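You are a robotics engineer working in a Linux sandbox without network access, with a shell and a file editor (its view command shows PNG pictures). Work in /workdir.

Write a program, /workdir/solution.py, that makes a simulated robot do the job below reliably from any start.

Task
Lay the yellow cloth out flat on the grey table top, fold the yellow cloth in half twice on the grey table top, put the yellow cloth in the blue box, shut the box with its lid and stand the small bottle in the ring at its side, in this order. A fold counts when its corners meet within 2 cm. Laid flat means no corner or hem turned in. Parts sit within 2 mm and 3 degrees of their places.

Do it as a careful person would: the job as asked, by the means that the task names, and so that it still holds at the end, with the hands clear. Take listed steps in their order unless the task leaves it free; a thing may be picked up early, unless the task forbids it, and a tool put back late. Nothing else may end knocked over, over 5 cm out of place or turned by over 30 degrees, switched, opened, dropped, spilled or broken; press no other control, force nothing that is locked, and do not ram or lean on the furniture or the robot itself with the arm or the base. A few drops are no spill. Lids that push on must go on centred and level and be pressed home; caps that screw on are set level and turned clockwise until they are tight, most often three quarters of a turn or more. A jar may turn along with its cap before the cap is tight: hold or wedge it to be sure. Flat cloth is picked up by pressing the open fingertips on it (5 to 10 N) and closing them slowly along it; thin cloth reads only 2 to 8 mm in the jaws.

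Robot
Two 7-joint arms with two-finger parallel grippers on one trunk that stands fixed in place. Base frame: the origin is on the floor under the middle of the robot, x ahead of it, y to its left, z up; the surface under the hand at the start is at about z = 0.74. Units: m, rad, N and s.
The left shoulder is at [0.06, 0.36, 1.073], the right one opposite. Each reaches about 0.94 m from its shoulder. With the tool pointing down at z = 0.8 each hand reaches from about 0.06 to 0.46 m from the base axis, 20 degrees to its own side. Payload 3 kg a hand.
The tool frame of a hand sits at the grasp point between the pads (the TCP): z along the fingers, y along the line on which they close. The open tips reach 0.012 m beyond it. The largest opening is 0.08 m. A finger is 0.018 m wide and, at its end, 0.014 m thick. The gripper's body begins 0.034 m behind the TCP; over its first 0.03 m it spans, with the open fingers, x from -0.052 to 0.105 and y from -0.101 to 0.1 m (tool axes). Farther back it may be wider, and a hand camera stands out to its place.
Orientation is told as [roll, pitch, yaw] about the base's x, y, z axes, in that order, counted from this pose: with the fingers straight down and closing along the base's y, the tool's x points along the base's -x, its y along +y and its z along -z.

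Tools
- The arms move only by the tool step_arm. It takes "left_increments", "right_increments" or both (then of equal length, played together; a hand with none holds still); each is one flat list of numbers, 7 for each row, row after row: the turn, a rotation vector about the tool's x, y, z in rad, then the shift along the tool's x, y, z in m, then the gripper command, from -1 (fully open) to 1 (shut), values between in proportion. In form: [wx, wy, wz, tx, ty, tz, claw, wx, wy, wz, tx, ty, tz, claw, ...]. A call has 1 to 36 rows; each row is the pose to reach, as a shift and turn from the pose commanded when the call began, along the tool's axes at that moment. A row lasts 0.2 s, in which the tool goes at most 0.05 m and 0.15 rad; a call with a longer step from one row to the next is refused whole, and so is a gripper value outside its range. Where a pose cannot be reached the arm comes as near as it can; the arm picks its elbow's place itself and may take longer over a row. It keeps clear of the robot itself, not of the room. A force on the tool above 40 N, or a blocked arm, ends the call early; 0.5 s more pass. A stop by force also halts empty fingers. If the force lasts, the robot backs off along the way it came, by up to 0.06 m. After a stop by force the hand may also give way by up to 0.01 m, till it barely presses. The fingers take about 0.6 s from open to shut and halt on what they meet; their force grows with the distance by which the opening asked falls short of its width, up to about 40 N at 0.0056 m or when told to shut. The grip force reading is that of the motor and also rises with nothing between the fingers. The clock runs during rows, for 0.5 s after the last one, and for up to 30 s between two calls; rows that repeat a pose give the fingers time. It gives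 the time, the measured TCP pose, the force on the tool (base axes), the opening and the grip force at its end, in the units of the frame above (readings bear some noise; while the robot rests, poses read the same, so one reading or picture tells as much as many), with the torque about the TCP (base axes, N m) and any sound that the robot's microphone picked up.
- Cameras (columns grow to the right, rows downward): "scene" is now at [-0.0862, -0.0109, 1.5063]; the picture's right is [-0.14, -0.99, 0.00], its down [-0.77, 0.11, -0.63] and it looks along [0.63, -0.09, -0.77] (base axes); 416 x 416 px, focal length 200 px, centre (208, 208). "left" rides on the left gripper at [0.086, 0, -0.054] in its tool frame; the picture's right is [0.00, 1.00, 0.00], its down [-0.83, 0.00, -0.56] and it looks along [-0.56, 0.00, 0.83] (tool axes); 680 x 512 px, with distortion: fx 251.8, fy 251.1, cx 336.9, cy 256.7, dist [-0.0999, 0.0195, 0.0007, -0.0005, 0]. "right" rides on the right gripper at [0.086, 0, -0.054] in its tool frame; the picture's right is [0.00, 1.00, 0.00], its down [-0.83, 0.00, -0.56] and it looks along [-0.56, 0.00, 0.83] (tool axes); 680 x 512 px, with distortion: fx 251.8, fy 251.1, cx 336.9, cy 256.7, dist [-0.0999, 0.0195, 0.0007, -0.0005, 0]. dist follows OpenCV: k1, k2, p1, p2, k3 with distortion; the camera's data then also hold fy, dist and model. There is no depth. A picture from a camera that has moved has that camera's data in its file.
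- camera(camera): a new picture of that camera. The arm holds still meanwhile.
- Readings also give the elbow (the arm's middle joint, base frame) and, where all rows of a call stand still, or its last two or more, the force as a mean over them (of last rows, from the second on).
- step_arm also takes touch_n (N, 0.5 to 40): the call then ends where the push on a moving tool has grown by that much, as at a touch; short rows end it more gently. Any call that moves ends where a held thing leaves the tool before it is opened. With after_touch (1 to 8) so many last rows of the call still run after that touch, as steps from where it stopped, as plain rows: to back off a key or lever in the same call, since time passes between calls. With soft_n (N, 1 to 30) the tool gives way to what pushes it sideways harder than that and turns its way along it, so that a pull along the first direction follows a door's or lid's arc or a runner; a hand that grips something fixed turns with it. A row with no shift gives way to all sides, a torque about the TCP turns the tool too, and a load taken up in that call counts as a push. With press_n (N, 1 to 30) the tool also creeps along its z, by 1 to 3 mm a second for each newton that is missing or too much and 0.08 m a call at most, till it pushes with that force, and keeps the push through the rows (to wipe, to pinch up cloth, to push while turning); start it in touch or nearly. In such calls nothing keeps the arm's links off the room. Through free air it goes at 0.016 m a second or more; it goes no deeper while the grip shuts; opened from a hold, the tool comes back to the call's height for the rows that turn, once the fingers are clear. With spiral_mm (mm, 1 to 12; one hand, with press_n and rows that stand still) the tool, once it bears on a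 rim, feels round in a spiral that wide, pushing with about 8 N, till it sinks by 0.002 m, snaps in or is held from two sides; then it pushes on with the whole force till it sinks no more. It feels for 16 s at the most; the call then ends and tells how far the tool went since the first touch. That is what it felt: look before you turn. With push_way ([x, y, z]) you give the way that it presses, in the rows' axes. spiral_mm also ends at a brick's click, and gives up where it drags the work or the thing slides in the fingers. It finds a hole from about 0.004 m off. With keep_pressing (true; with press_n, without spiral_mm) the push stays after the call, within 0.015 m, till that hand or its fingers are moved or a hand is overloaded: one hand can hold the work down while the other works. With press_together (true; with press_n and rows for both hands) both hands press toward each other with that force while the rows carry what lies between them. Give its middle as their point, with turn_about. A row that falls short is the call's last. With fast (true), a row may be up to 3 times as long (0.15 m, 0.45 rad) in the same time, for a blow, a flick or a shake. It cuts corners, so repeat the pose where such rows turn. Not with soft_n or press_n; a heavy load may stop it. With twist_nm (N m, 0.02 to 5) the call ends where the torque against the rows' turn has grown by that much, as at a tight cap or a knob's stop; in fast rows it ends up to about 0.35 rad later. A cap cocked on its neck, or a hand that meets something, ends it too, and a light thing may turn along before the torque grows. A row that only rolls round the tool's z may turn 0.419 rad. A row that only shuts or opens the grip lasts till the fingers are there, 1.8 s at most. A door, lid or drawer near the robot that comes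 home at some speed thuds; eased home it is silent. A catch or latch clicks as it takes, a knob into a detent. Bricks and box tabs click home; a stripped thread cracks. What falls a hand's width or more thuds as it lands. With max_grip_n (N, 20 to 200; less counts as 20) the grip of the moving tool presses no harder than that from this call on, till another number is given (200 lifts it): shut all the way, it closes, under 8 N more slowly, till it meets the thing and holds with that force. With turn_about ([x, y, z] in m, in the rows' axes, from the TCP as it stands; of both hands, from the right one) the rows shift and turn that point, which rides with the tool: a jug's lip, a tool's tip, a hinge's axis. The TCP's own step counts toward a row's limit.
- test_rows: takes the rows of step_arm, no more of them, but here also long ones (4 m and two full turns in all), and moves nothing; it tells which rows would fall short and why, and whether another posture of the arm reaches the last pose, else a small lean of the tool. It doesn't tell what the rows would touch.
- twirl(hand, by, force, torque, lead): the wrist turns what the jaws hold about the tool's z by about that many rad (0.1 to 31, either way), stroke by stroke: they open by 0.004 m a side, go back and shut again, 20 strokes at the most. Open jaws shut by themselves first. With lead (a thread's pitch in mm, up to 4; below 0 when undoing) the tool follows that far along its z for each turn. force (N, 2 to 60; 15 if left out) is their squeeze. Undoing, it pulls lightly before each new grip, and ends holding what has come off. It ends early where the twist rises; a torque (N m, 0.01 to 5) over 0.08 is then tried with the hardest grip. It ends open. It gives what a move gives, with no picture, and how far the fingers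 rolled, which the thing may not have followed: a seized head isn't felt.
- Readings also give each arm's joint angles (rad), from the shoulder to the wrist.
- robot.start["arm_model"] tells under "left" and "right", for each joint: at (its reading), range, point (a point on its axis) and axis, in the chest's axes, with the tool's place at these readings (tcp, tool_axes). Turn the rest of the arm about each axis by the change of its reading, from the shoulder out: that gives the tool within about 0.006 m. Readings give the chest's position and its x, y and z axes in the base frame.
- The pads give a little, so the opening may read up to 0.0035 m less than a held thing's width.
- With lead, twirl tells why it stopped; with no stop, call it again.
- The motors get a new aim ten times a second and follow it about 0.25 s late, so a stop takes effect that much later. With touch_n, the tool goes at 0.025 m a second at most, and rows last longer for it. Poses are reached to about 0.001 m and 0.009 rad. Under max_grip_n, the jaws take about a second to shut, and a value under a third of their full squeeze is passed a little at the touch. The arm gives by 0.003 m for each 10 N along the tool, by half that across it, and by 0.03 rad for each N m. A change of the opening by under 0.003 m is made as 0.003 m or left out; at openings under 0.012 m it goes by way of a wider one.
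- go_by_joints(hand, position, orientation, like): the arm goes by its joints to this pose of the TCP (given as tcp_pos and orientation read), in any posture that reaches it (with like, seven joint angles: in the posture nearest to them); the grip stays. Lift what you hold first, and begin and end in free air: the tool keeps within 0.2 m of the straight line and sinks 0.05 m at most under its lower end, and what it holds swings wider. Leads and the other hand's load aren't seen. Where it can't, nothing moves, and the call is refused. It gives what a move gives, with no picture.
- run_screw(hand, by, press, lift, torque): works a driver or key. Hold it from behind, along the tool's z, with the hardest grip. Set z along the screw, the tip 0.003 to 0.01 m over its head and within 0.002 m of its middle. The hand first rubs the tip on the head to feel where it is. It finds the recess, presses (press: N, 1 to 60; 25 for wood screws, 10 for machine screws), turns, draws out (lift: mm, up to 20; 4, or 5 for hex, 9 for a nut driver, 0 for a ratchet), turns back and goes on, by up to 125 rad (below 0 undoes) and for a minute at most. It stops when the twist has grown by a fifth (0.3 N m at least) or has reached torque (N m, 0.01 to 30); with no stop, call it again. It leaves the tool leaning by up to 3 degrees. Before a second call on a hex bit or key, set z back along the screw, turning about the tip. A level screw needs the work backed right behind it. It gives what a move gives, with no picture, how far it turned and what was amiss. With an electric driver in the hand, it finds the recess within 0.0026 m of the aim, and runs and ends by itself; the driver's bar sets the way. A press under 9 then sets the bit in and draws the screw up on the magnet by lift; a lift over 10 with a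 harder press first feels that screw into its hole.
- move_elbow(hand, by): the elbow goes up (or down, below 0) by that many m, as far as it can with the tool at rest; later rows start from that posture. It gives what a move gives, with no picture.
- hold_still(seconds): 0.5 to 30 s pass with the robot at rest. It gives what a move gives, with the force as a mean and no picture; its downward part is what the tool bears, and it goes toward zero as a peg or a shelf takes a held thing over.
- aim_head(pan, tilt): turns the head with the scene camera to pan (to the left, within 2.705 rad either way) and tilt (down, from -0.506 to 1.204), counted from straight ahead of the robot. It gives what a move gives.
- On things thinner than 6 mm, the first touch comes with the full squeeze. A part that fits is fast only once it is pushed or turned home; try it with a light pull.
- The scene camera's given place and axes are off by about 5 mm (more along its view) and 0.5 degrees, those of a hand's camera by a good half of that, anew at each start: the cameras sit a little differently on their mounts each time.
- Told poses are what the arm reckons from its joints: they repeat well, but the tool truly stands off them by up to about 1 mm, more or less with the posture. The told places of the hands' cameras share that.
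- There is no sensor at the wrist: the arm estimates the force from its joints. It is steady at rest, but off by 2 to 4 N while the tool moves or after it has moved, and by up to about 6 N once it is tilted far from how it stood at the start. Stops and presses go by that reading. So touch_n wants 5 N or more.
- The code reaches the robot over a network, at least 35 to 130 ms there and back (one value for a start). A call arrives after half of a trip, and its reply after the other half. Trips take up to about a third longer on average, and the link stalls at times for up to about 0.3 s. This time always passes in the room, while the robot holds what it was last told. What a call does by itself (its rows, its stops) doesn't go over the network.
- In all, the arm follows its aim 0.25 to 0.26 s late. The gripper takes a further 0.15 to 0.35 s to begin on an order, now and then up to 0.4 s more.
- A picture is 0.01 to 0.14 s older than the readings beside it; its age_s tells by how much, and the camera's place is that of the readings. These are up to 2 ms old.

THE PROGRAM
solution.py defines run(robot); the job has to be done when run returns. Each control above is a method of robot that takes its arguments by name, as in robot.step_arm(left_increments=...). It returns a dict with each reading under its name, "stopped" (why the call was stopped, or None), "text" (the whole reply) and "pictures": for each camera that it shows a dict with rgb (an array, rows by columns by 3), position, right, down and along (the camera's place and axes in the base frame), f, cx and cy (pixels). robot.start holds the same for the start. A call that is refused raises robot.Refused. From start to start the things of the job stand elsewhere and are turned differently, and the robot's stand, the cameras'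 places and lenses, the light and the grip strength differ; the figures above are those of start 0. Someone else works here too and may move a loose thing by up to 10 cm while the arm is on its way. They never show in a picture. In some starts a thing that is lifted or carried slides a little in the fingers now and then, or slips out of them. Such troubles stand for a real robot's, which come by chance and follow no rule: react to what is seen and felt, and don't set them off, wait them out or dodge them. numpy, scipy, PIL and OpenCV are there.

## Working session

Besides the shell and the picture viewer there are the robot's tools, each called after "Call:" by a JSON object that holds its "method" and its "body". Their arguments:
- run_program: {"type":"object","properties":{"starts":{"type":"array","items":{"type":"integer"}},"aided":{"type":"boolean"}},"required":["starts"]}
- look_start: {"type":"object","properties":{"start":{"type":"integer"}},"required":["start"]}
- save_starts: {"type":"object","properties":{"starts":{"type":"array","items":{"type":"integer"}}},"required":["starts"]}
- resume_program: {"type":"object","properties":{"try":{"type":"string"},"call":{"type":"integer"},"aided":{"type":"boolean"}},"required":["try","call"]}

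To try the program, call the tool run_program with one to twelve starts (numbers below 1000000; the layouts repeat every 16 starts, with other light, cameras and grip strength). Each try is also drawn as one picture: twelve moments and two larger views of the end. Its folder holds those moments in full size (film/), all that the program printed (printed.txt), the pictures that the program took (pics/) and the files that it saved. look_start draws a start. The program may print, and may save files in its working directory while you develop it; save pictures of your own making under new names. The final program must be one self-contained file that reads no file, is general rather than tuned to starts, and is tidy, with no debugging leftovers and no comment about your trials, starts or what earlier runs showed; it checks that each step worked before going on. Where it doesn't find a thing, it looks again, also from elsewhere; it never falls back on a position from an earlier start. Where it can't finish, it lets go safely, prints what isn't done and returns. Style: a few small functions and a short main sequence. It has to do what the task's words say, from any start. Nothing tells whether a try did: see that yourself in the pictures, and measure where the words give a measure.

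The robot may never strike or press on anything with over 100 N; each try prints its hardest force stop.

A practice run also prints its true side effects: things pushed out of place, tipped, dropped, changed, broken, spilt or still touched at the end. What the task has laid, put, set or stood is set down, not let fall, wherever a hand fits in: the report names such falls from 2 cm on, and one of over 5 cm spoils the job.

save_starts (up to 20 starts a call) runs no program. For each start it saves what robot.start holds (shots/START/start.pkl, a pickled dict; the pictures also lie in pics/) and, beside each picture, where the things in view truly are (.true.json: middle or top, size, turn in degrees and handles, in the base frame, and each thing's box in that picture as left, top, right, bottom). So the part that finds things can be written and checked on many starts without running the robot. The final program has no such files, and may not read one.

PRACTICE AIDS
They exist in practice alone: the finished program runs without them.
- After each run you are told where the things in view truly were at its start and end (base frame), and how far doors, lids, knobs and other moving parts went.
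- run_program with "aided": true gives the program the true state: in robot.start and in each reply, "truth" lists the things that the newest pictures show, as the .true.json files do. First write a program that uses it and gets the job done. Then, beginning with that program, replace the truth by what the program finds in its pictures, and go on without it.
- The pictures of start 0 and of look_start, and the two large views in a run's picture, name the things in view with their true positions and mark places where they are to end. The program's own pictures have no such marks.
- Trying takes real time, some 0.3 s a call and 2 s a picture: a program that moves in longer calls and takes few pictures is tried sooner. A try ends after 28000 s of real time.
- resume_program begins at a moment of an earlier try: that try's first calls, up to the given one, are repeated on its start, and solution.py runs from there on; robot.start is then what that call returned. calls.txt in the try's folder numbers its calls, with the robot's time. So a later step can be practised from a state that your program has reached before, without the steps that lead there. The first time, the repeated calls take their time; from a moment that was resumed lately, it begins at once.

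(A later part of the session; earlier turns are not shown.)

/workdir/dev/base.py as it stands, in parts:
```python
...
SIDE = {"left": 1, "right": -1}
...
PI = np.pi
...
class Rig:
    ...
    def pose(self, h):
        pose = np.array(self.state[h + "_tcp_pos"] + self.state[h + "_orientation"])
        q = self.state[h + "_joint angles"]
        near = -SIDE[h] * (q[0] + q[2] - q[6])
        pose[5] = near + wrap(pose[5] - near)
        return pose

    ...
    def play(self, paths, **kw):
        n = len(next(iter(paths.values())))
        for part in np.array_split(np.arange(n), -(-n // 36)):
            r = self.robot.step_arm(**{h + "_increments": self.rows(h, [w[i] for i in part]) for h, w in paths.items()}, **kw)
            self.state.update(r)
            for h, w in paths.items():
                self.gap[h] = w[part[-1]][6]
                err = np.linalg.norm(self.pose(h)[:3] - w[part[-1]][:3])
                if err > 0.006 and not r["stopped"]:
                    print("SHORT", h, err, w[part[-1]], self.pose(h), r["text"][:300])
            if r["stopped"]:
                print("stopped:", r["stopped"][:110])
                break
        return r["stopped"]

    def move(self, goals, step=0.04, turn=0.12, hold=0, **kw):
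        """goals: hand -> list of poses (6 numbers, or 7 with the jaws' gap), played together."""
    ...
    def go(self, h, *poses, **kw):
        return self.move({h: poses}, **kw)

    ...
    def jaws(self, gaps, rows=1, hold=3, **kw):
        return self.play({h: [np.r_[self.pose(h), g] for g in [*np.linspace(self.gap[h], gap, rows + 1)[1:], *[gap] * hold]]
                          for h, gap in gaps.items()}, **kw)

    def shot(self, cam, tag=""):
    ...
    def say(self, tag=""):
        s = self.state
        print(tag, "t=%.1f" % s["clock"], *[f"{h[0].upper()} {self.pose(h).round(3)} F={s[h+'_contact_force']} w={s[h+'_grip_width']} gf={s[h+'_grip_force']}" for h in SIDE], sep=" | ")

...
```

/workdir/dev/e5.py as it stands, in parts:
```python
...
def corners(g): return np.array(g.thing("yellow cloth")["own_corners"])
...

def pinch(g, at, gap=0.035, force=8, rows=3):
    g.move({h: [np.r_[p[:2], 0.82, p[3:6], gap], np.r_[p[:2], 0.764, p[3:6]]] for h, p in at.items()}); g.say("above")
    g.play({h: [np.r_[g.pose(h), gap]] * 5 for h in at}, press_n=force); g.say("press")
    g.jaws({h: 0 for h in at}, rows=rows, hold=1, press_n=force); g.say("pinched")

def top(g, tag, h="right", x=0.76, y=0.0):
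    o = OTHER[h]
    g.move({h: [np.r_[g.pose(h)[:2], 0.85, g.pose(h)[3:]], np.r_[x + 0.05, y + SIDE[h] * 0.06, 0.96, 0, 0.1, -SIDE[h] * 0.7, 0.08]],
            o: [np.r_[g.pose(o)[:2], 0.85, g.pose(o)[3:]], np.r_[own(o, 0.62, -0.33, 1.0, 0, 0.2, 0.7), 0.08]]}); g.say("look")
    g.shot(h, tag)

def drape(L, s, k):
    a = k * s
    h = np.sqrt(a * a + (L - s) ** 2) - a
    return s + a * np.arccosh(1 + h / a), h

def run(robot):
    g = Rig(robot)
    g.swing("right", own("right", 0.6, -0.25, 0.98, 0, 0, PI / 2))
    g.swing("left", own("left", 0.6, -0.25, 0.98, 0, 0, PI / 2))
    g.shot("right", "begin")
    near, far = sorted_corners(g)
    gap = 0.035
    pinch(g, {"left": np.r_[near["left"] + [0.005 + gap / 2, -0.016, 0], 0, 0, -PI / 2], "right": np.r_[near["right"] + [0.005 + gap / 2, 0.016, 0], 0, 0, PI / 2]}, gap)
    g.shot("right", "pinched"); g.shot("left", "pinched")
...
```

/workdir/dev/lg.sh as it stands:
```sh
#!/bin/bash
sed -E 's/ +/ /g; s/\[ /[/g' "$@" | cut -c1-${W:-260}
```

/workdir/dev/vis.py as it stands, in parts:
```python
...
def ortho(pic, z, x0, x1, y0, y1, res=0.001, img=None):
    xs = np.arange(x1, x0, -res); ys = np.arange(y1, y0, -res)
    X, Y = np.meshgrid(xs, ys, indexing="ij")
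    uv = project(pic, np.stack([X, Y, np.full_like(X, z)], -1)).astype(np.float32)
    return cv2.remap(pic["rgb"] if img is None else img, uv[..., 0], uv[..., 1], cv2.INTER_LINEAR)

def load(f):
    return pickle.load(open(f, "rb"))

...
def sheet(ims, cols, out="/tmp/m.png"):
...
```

View /tmp/m.png

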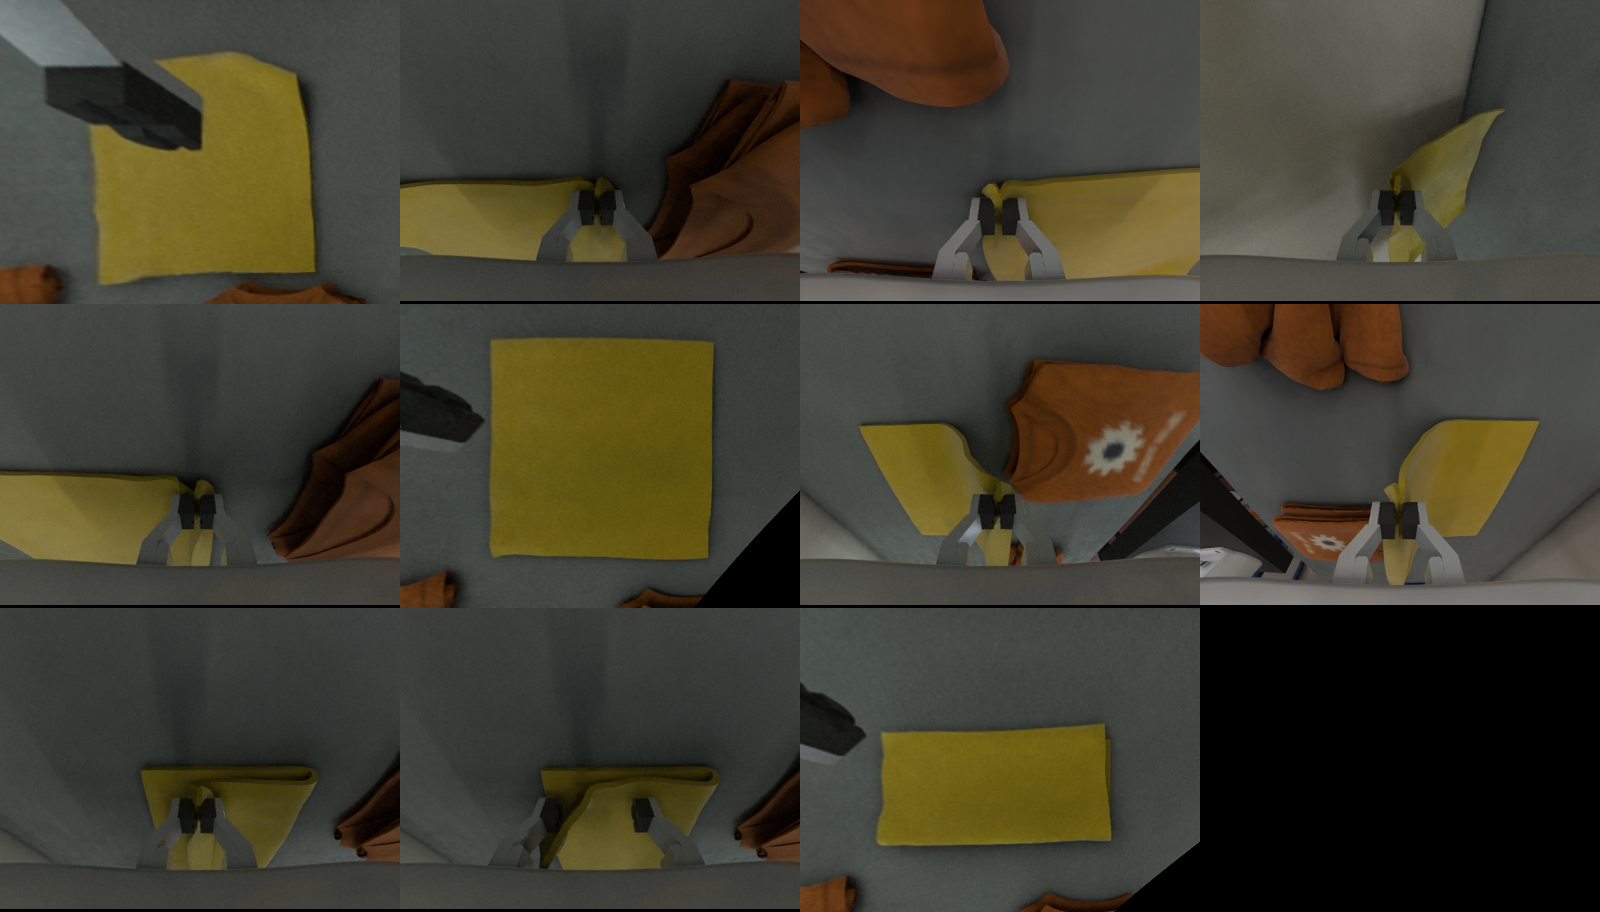

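```bash
cd /workdir/dev && sed -i 's/print("SHORT", h, err, w\[part\[-1\]\], self.pose(h), r\["text"\]\[:300\])/print("SHORT", h, round(err, 3), w[part[-1]], self.pose(h))/; s/if err > 0.006 and not r\["stopped"\]:/if err > 0.006 and not r["stopped"] and "press_n" not in kw:/' base.py && python3 - <<'EOF'
s=open('e5.py').read()
head=s[:s.index('def run(')]
head=head.replace("np.r_[p[:2], 0.764, p[3:6]]","np.r_[p[:2], z, p[3:6]]").replace("rows=3):","rows=3, z=0.764):")
head=head[:head.index('def top(')]+'''def top(g, tag, h="right", x=0.66, y=0.0):
    g.go(h, np.r_[g.pose(h)[:2], 0.85, g.pose(h)[3:]], np.r_[x, y + SIDE[h] * 0.02, 0.95, 0, 0, 0, 0.08]); g.say("look")
    g.shot(h, tag)

'''+head[head.index('def drape('):]
open('tbl.py','w').write(head)
EOF
cat > e6.py <<'EOF'
def run(robot):
    g = Rig(robot)
    h = "right"
    g.shot(h, "begin")
    for name, gap, inset, roll, force in (("A", 0.04, 0.005, 0, 8), ("B", 0.05, -0.012, 0.12, 8), ("C", 0.04, 0.005, 0, 16)):
        c = corners(g)
        y = c[:, 1].min()
        x = c[c[:, 1] < 0, 0].mean() - 0.06
        p = np.array([x, y + inset + gap / 2, 0, roll, 0, 0])
        pinch(g, {h: p}, gap, force, z=0.768)
        g.shot(h, "pinch" + name)
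        q = g.pose(h)
        g.go(h, q + [0, 0.02, 0.06, 0, 0, 0], step=0.02); g.say("lifted")
        g.shot(h, "lift" + name)
        g.go(h, q + [0, 0, 0.008, 0, 0, 0], step=0.02)
        g.jaws({h: 0.05}, hold=1)
        g.go(h, q + [0, 0, 0.08, 0, 0, 0])
        g.shot(h, "off" + name)
EOF
cat base.py tbl.py e6.py > ../solution.py
cat > show.py <<'EOF'
from vis import *
import sys
R=sys.argv[1]; pats=sys.argv[2:]
ims=[]
for f in sorted(glob.glob(R+'/s*.pkl')):
    if pats and not any(p in f for p in pats): continue
    d=load(f)
    im=ortho(d['pic'],.744,.56,.94,-.25,.25,.00125) if any(k in f for k in ('flat','fold1','fold2','begin')) else cv2.resize(d['pic']['rgb'],(400,301),interpolation=cv2.INTER_AREA)
    im=cv2.convertScaleAbs(im,alpha=min(2.0,110/np.median(im)))
    cv2.putText(im,f.split('/')[-1][:-4],(2,12),0,.45,(0,255,0)); ims.append(im)
sheet(ims,4)
EOF
```

```text
(no output)
```

Call:
{"method": "resume_program", "body": {"try": "006_start5", "call": 88, "aided": true}}

```text
start 5: the program ran to its end; ended at 177 s after 31 calls; force stops 0; side effects: none; picture: runs/007_start5/film.png
truly, at the start (base frame, m): yellow cloth middle [0.549, -0.379, 0.756], its own corners [[0.525, -0.385, 0.742], [0.553, -0.503, 0.746], [0.616, -0.476, 0.744], [0.629, -0.308, 0.743]], 40% lying open; grey table top top [0.647, -0.153, 0.74], turned 90.0 degrees; cloth box top [0.404, -0.668, 0.744], turned -94.0 degrees; blue box middle [0.403, -0.686, 0.762], turned -94.0 degrees; blue lid middle [0.726, -0.623, 0.757], turned 92.0 degrees; small bottle middle [0.581, -0.8, 0.787], turned 46.0 degrees; folded orange t-shirt middle [0.499, -0.115, 0.771], turned -89.0 degrees; folded orange t-shirt middle [0.502, -0.11, 0.75], turned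 -91.0 degrees; orange t-shirt middle [0.524, 0.284, 0.766], its own corners (two of the hem, then the upper outer ends) [[0.542, 0.277, 0.741], [0.508, 0.335, 0.741], [0.486, 0.371, 0.745], [0.59, 0.211, 0.741]], the middle of its top edge [0.524, 0.399, 0.741], 24% lying open
truly, at the end (base frame, m): yellow cloth middle [0.739, -0.033, 0.747], its own corners [[0.794, 0.107, 0.743], [0.801, 0.106, 0.752], [0.816, -0.166, 0.747], [0.803, -0.169, 0.743]], 51% lying open; grey table top top [0.647, -0.153, 0.74], turned 90.0 degrees; blue box middle [0.403, -0.686, 0.762], turned -94.0 degrees; blue lid middle [0.726, -0.623, 0.757], turned 92.0 degrees; orange t-shirt middle [0.524, 0.284, 0.766], its own corners (two of the hem, then the upper outer ends) [[0.542, 0.277, 0.741], [0.508, 0.335, 0.741], [0.486, 0.371, 0.745], [0.59, 0.211, 0.741]], the middle of its top edge [0.524, 0.399, 0.741], 24% lying open; folded orange t-shirt middle [0.494, -0.115, 0.771], turned -89.0 degrees; folded orange t-shirt middle [0.498, -0.111, 0.75], turned -92.0 degrees
```

```bash
cd /workdir/dev; tail -2 ../runs/006_start5/calls.txt; R=$(ls -d ../runs/* | tail -1); ./lg.sh $R/log.txt | grep -v "^above\|^look" | sed 's/| L [^|]*|/|/'; python3 show.py $R
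```

```text
87 143.7 s step_arm
88 143.7 s camera
 shot 1 right begin [[0.792, 0.144, 0.743], [0.8, 0.143, 0.752], [0.812, -0.127, 0.748], [0.794, -0.134, 0.743]] 0.51
press | t=147.5 | R [0.744 -0.109 0.759 0.005 -0.002 0.005] F=[-2.4, 0.3, 6.5] w=0.0399 gf=0.1
pinched | t=149.5 | R [0.744 -0.108 0.759 0.005 -0.002 0. ] F=[-2.0, 0.1, 7.5] w=0.0091 gf=21.0
 shot 2 right pinchA [[0.793, 0.131, 0.743], [0.801, 0.13, 0.752], [0.803, -0.139, 0.753], [0.786, -0.134, 0.743]] 0.48
SHORT right 0.007 [0.7442 -0.0877 0.8191 0.005 -0.002 0. 0. ] [0.7429 -0.0891 0.8128 0. 0.002 0. ]
lifted | t=150.9 | R [0.743 -0.089 0.813 0. 0.002 0. ] F=[-1.0, -0.3, -1.1] w=0.0091 gf=20.9
 shot 3 right liftA [[0.793, 0.131, 0.743], [0.801, 0.13, 0.752], [0.803, -0.118, 0.807], [0.787, -0.109, 0.785]] 0.44
 shot 4 right offA [[0.793, 0.131, 0.743], [0.801, 0.13, 0.752], [0.812, -0.141, 0.746], [0.796, -0.146, 0.743]] 0.5
press | t=157.7 | R [0.744 -0.132 0.757 0.115 0. -0.003] F=[-6.1, -2.8, 9.1] w=0.05 gf=0.6
pinched | t=160.5 | R [0.746 -0.129 0.757 0.124 -0.005 -0.002] F=[-3.0, 0.7, 8.9] w=0.012 gf=20.0
 shot 5 right pinchB [[0.794, 0.118, 0.743], [0.801, 0.116, 0.752], [0.804, -0.155, 0.744], [0.788, -0.158, 0.743]] 0.48
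SHORT right 0.006 [0.7456 -0.1091 0.817 0.124 -0.005 -0.002 0. ] [0.7448 -0.1108 0.8109 0.117 -0.002 -0.003 ]
lifted | t=161.9 | R [0.745 -0.111 0.811 0.117 -0.002 -0.003] F=[-1.3, -0.5, -1.1] w=0.0108 gf=16.9
 shot 6 right liftB [[0.794, 0.118, 0.743], [0.801, 0.116, 0.752], [0.806, -0.138, 0.804], [0.782, -0.141, 0.794]] 0.45
 shot 7 right offB [[0.793, 0.117, 0.743], [0.801, 0.116, 0.752], [0.814, -0.155, 0.748], [0.798, -0.159, 0.743]] 0.51
press | t=168.6 | R [0.748 -0.133 0.758 0.007 -0.009 0.005] F=[-2.7, -0.4, 13.5] w=0.0399 gf=0.0
pinched | t=171.2 | R [0.749 -0.132 0.759 0.007 -0.014 0.007] F=[-1.0, 1.1, 15.3] w=0.0108 gf=19.9
 shot 8 right pinchC [[0.793, 0.107, 0.743], [0.801, 0.106, 0.752], [0.804, -0.162, 0.762], [0.798, -0.151, 0.743]] 0.48
SHORT right 0.011 [0.7493 -0.1124 0.8187 0.007 -0.014 0.007 0. ] [0.7468 -0.1134 0.8085 0. -0.002 0.007 ]
lifted | t=172.7 | R [0.747 -0.113 0.808 0. -0.002 0.007] F=[-1.2, -0.5, -0.6] w=0.0084 gf=22.1
 shot 9 right liftC [[0.794, 0.107, 0.743], [0.801, 0.106, 0.752], [0.805, -0.134, 0.813], [0.797, -0.127, 0.787]] 0.44
 shot 10 right offC [[0.794, 0.107, 0.743], [0.801, 0.106, 0.752], [0.816, -0.166, 0.747], [0.803, -0.169, 0.743]] 0.51
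```

View /tmp/m.png

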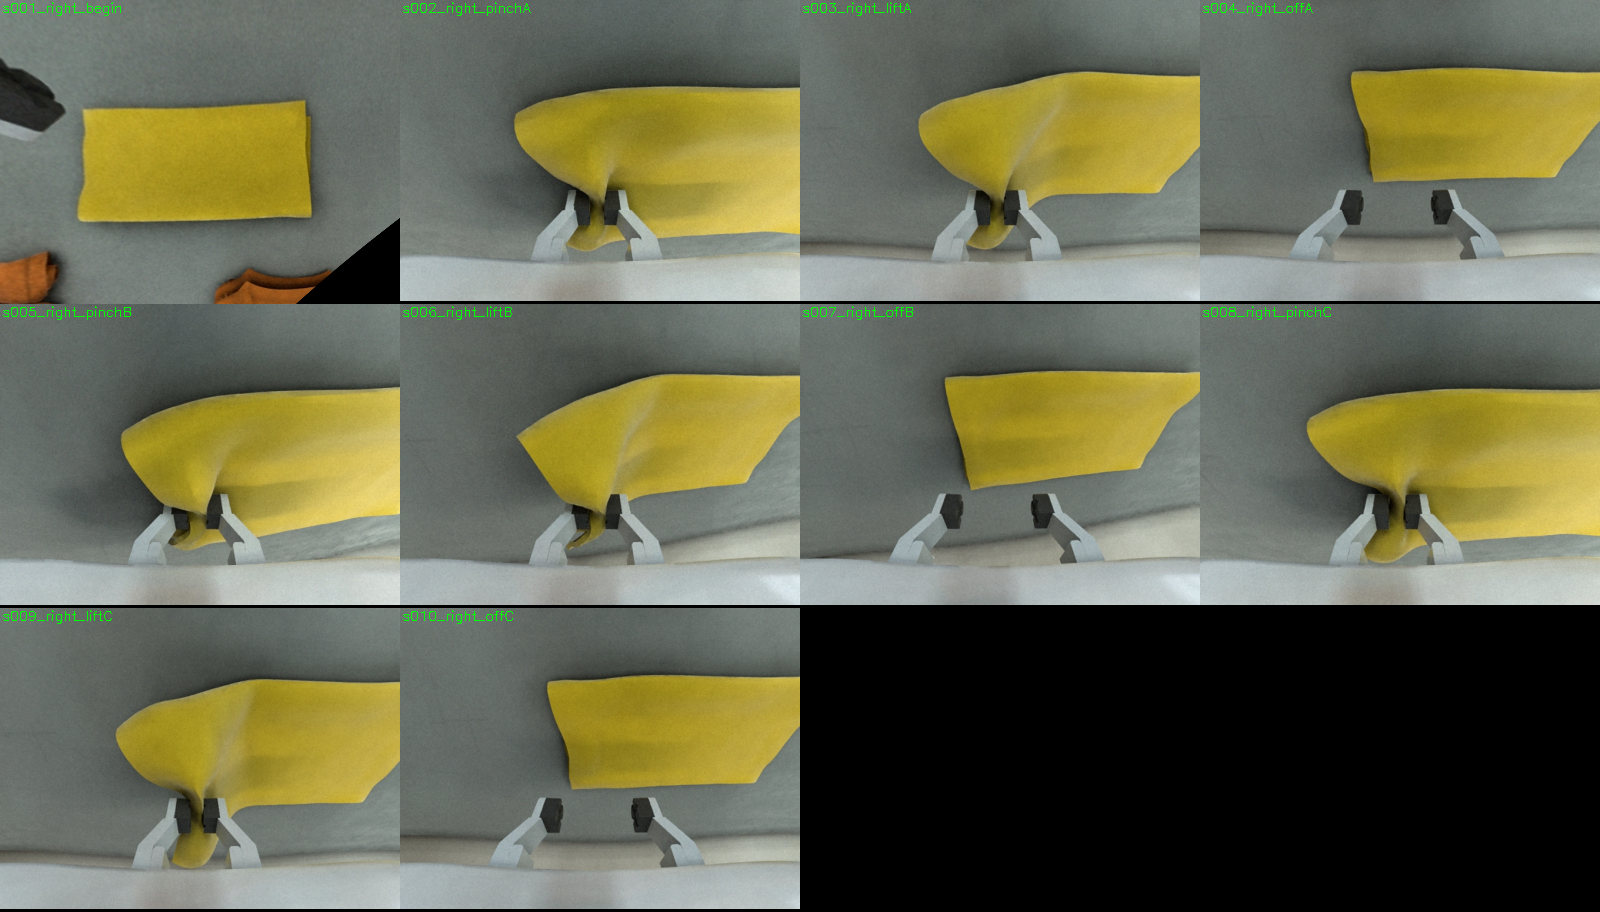

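```bash
cd /workdir/dev && cat > e7.py <<'EOF'
def run(robot):
    g = Rig(robot)
    h = "right"
    g.shot(h, "begin")
    c = corners(g)
    gap = 0.04
    y = c[:, 1].min()
    x = c[c[:, 1] < 0, 0].mean() - 0.055
    pinch(g, {h: np.array([x, y + 0.008 + gap / 2, 0, 0, 0, 0])}, gap, 8, z=0.768)
    q = g.pose(h)
    g.go(h, q + [0, 0.0, 0.05, 0, 0, 0], q + [0, -0.03, 0.10, 0, 0, 0], step=0.02); g.say("lifted")
    g.shot(h, "dragged")
    c = corners(g); e = c[np.argsort(c[:, 1])[2:]].mean(0)
    g.go(h, *[[e[0] - 0.055, e[1] - dy, z, 0, 0, 0] for dy, z in ((0.12, 0.85), (0.07, 0.815), (0.053, 0.777))], step=0.02); g.say("over")
    g.shot(h, "over")
    g.jaws({h: 0.05}, hold=1)
    g.shot(h, "open")
    top(g, "fold2", x=0.68, y=-0.05)
    c = corners(g).mean(0)
    gap = 0.06
    pinch(g, {h: np.array([c[0] - 0.06, c[1] - 0.058, 0, 0, 0, 0])}, gap, 10, z=0.78, rows=4)
    g.shot(h, "pinched")
    q = g.pose(h)
    g.move({h: [q + [0, 0, 0.15, 0, 0, 0]], "left": [[0.68, 0.2, 0.93, 0, -0.5, -PI / 2]]}, step=0.025); g.say("lifted")
    g.shot("left", "lifted")
    g.go(h, [0.404, -0.668, 0.90, 0, 0, -0.07]); g.shot(h, "overbox")
    g.go(h, [0.404, -0.668, 0.77, 0, 0, -0.07], step=0.02); g.say("in"); g.shot(h, "inbox")
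    g.jaws({h: 0.065}, hold=1)
    g.go(h, [0.404, -0.668, 0.85, 0, 0, -0.07], [0.45, -0.668, 0.9, 0, 0.4, -0.07]); g.shot(h, "boxed")
EOF
cat base.py tbl.py e7.py > ../solution.py; tail -1 ../runs/007_start5/calls.txt
```

```text
119 176.8 s camera
```

Call:
{"method": "resume_program", "body": {"try": "007_start5", "call": 119, "aided": true}}

```text
start 5: the program ran to its end; ended at 217 s after 25 calls; force stops 0; side effects: none; picture: runs/008_start5/film.png
truly, at the start (base frame, m): yellow cloth middle [0.549, -0.379, 0.756], its own corners [[0.525, -0.385, 0.742], [0.553, -0.503, 0.746], [0.616, -0.476, 0.744], [0.629, -0.308, 0.743]], 40% lying open; grey table top top [0.647, -0.153, 0.74], turned 90.0 degrees; cloth box top [0.404, -0.668, 0.744], turned -94.0 degrees; blue box middle [0.403, -0.686, 0.762], turned -94.0 degrees; blue lid middle [0.726, -0.623, 0.757], turned 92.0 degrees; small bottle middle [0.581, -0.8, 0.787], turned 46.0 degrees; folded orange t-shirt middle [0.499, -0.115, 0.771], turned -89.0 degrees; folded orange t-shirt middle [0.502, -0.11, 0.75], turned -91.0 degrees; orange t-shirt middle [0.524, 0.284, 0.766], its own corners (two of the hem, then the upper outer ends) [[0.542, 0.277, 0.741], [0.508, 0.335, 0.741], [0.486, 0.371, 0.745], [0.59, 0.211, 0.741]], the middle of its top edge [0.524, 0.399, 0.741], 24% lying open
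truly, at the end (base frame, m): yellow cloth middle [0.398, -0.662, 0.764], its own corners [[0.454, -0.665, 0.747], [0.471, -0.616, 0.747], [0.473, -0.611, 0.752], [0.463, -0.618, 0.764]], 20% lying open; grey table top top [0.647, -0.153, 0.74], turned 90.0 degrees; cloth box top [0.404, -0.668, 0.744], turned -94.0 degrees; blue box middle [0.403, -0.686, 0.762], turned -94.0 degrees; blue lid middle [0.726, -0.623, 0.757], turned 92.0 degrees; small bottle middle [0.581, -0.8, 0.787], turned 46.0 degrees; orange t-shirt middle [0.524, 0.284, 0.766], its own corners (two of the hem, then the upper outer ends) [[0.542, 0.277, 0.741], [0.508, 0.335, 0.741], [0.486, 0.371, 0.745], [0.59, 0.211, 0.741]], the middle of its top edge [0.524, 0.399, 0.741], 24% lying open; folded orange t-shirt middle [0.494, -0.115, 0.771], turned -89.0 degrees; folded orange t-shirt middle [0.498, -0.111, 0.75], turned -92.0 degrees
```

```bash
cd /workdir/dev; R=$(ls -d ../runs/* | tail -1); ./lg.sh $R/log.txt | grep -v "^above\|^look" | sed 's/| L [^|]*|/|/'; python3 show.py $R
```

```text
 shot 1 right begin [[0.794, 0.107, 0.743], [0.801, 0.106, 0.752], [0.816, -0.166, 0.747], [0.803, -0.169, 0.743]] 0.51
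press | t=179.7 | R [0.755 -0.141 0.759 0.003 -0.004 -0.006] F=[-2.3, -0.3, 6.0] w=0.0401 gf=0.1
pinched | t=183.0 | R [0.757 -0.14 0.759 0.002 -0.001 -0.007] F=[-1.6, 0.4, 8.0] w=0.0087 gf=22.3
SHORT right 0.006 [0.7566 -0.1703 0.8593 0.002 -0.001 -0.007 0. ] [0.7547 -0.1705 0.8536 -0.002 0.004 -0.007 ]
lifted | t=184.7 | R [0.755 -0.17 0.854 -0.002 0.004 -0.007] F=[-1.5, 0.4, -1.0] w=0.0086 gf=22.3
 shot 2 right dragged [[0.812, 0.021, 0.743], [0.82, 0.019, 0.752], [0.808, -0.192, 0.857], [0.802, -0.183, 0.831]] 0.38
over | t=187.6 | R [0.762 -0.032 0.779 -0.002 -0.007 0.002] F=[-1.3, -1.9, 2.9] w=0.0086 gf=21.5
 shot 3 right over [[0.812, 0.021, 0.743], [0.82, 0.019, 0.752], [0.815, -0.05, 0.785], [0.808, -0.049, 0.766]] 0.26
 shot 4 right open [[0.813, 0.018, 0.743], [0.821, 0.016, 0.749], [0.826, -0.006, 0.785], [0.811, -0.035, 0.783]] 0.26
 shot 5 right fold2 [[0.813, 0.018, 0.743], [0.821, 0.017, 0.749], [0.822, 0.024, 0.758], [0.812, 0.011, 0.762]] 0.28
press | t=194.7 | R [0.757 -0.04 0.767 0.002 0.004 0.004] F=[-1.9, 1.1, 6.9] w=0.0602 gf=0.0
pinched | t=198.2 | R [0.758 -0.039 0.766 0.005 -0.007 0. ] F=[-0.4, 0.7, 9.6] w=0.0167 gf=21.7
 shot 6 right pinched [[0.81, 0.008, 0.743], [0.818, 0.008, 0.749], [0.817, 0.016, 0.758], [0.805, 0.003, 0.762]] 0.21
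SHORT right 0.006 [0.7578 -0.0392 0.9158 0.005 -0.007 0. 0. ] [0.7575 -0.04 0.9098 -0.002 0.007 -0. ]
lifted | t=200.8 | R [0.758 -0.04 0.91 -0.002 0.007 -0. ] F=[-1.0, 0.4, -0.8] w=0.016 gf=20.7
 shot 7 left lifted [[0.812, -0.034, 0.845], [0.822, -0.019, 0.858], [0.824, -0.009, 0.865], [0.811, -0.008, 0.884]] 0.14
 shot 8 right overbox [[0.458, -0.665, 0.833], [0.468, -0.652, 0.845], [0.471, -0.641, 0.851], [0.459, -0.638, 0.872]] 0.14
in | t=207.4 | R [0.406 -0.669 0.776 -0.002 -0.011 -0.075] F=[-1.2, -0.3, 14.4] w=0.0156 gf=19.4
 shot 9 right inbox [[0.454, -0.665, 0.746], [0.468, -0.626, 0.751], [0.468, -0.62, 0.761], [0.454, -0.629, 0.772]] 0.17
SHORT right 0.01 [0.45 -0.668 0.9 0. 0.4 -0.07 0.065] [0.4498 -0.6679 0.8896 0.007 0.41 -0.07 ]
 shot 10 right boxed [[0.454, -0.665, 0.747], [0.471, -0.616, 0.747], [0.473, -0.611, 0.752], [0.463, -0.618, 0.764]] 0.2
```

View /tmp/m.png

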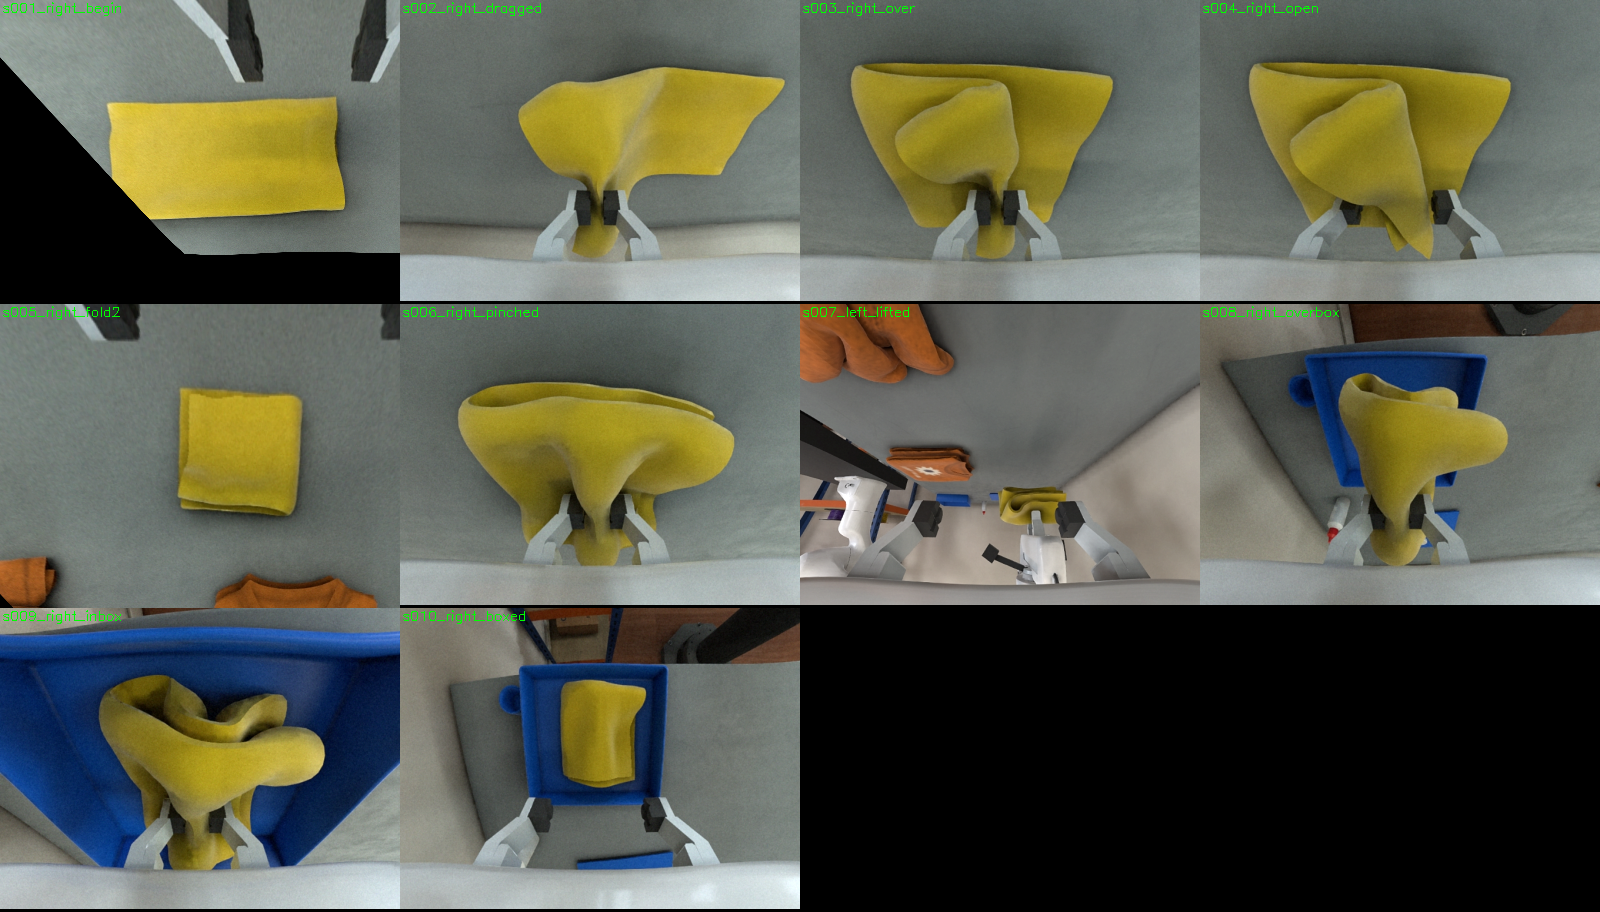

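```bash
cd /workdir; ls; ls dev runs; cat dev/base.py
```

```text
dev
pics
runs
shots
solution.py
start0
dev:
base.py
colstat.py
e1.py
e2.py
e3.py
e4.py
e5.py
e6.py
e7.py
kin.py
lg.sh
mont.py
show.py
tbl.py
vis.py

runs:
002_start0
003_start0
003_start14
003_start5
003_start6
004_start14
005_start0
005_start14
005_start5
005_start8
006_start5
007_start5
008_start5
import pickle, builtins
import numpy as np
import cv2
from scipy.spatial.transform import Rotation as Rot

LOG = open('log.txt', 'w')
def print(*a, **k):
    builtins.print(*a, **k, file=LOG, flush=True)
np.set_printoptions(precision=4, suppress=True, linewidth=200)

SIDE = {"left": 1, "right": -1}
OTHER = {"left": "right", "right": "left"}
R_DOWN = np.diag([-1.0, 1.0, -1.0])
PI = np.pi


def axes(pose):
    return Rot.from_euler("xyz", pose[3:6]).as_matrix() @ R_DOWN


def own(hand, x, y, z, roll=0.0, pitch=0.0, yaw=0.0):
    """Pose given as for the right hand, mirrored for the left one."""
    m = -SIDE[hand]
    return np.array([x, m * y, z, m * roll, pitch, m * yaw])


def wrap(a, period=2 * PI):
    return (a + period / 2) % period - period / 2


class Rig:
    def __init__(self, robot):
        self.robot = robot
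        self.state = dict(robot.start)
        self.gap = {h: (0.0 if self.state[h + "_grip_force"] > 3 else self.state[h + "_grip_width"]) for h in SIDE}
        self.n = 0
        self.truth = robot.start.get("truth")

    def pose(self, h):
        pose = np.array(self.state[h + "_tcp_pos"] + self.state[h + "_orientation"])
        q = self.state[h + "_joint angles"]
        near = -SIDE[h] * (q[0] + q[2] - q[6])
        pose[5] = near + wrap(pose[5] - near)
        return pose

    def width(self, h):
        return self.state[h + "_grip_width"]

    def rows(self, h, path):
        here = self.pose(h)
        back = axes(here).T
        return [float(v) for p in path for v in
                (*Rot.from_matrix(back @ axes(p)).as_rotvec(), *(back @ (p[:3] - here[:3])), 1 - p[6] / 0.04)]

    def play(self, paths, **kw):
        n = len(next(iter(paths.values())))
        for part in np.array_split(np.arange(n), -(-n // 36)):
            r = self.robot.step_arm(**{h + "_increments": self.rows(h, [w[i] for i in part]) for h, w in paths.items()}, **kw)
            self.state.update(r)
            for h, w in paths.items():
                self.gap[h] = w[part[-1]][6]
                err = np.linalg.norm(self.pose(h)[:3] - w[part[-1]][:3])
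                if err > 0.006 and not r["stopped"] and "press_n" not in kw:
                    print("SHORT", h, round(err, 3), w[part[-1]], self.pose(h))
            if r["stopped"]:
                print("stopped:", r["stopped"][:110])
                break
        return r["stopped"]

    def move(self, goals, step=0.04, turn=0.12, hold=0, **kw):
        """goals: hand -> list of poses (6 numbers, or 7 with the jaws' gap), played together."""
        at = {h: np.r_[self.pose(h), self.gap[h]] for h in goals}
        paths = {h: [] for h in goals}
        for leg in zip(*goals.values()):
            to = {h: np.r_[p, at[h][len(p):]] for h, p in zip(goals, leg)}
            d = [to[h] - at[h] for h in goals]
            n = int(np.ceil(max(1, *(max(np.linalg.norm(v[:3]) / step, np.linalg.norm(v[3:6]) / turn) for v in d))))
            for h in goals:
                paths[h] += list(np.linspace(at[h], to[h], n + 1)[1:])
            at = to
        return self.play({h: w + w[-1:] * hold for h, w in paths.items()}, **kw)

    def go(self, h, *poses, **kw):
        return self.move({h: poses}, **kw)

    def swing(self, h, pose, wrist=0.0):
        """Go by the joints to a pose, ending with the elbow up."""
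        m = -SIDE[h]
        out = np.array([pose[0] - 0.06, m * pose[1] + 0.36]) - 0.2 * axes(pose)[:2, 2] * [1, m]
        az, far = np.arctan2(out[1], out[0]), np.linalg.norm(out)
        like = [az, 2.6 * (far - 0.47), 0, 2.4 - 3 * (far - 0.4), wrist, 1.2, np.clip(az - m * pose[5], -3.6, 2.0)]
        r = self.robot.go_by_joints(hand=h, position=[float(v) for v in pose[:3]], orientation=[float(v) for v in wrap(np.array(pose[3:6]))], like=[float(v) for v in like])
        self.state.update(r)
        print("swing", h, np.round(like, 2), r[h + "_joint angles"], r["stopped"], r["clock"])

    def jaws(self, gaps, rows=1, hold=3, **kw):
        return self.play({h: [np.r_[self.pose(h), g] for g in [*np.linspace(self.gap[h], gap, rows + 1)[1:], *[gap] * hold]]
                          for h, gap in gaps.items()}, **kw)

    def shot(self, cam, tag=""):
        r = self.robot.camera(camera=cam)
        self.n += 1
        pic = r["pictures"][cam]
        pickle.dump(dict(pic=pic, truth=r.get("truth"), pose={h: self.pose(h) for h in SIDE}, state={k: v for k, v in self.state.items() if k not in ("pictures", "arm_model")}), open(f"s{self.n:03d}_{cam}_{tag}.pkl", "wb"))
        self.truth = r.get("truth")
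        t = self.truth and self.thing("yellow cloth")
        if t:
            print("  shot", self.n, cam, tag, t["own_corners"], t["lies_open"])
        return pic

    def say(self, tag=""):
        s = self.state
        print(tag, "t=%.1f" % s["clock"], *[f"{h[0].upper()} {self.pose(h).round(3)} F={s[h+'_contact_force']} w={s[h+'_grip_width']} gf={s[h+'_grip_force']}" for h in SIDE], sep=" | ")

    def thing(self, name):
        tr = self.truth
        tr = tr["things"] if isinstance(tr, dict) else tr
        return next((t for t in tr if t["name"] == name), None)
```

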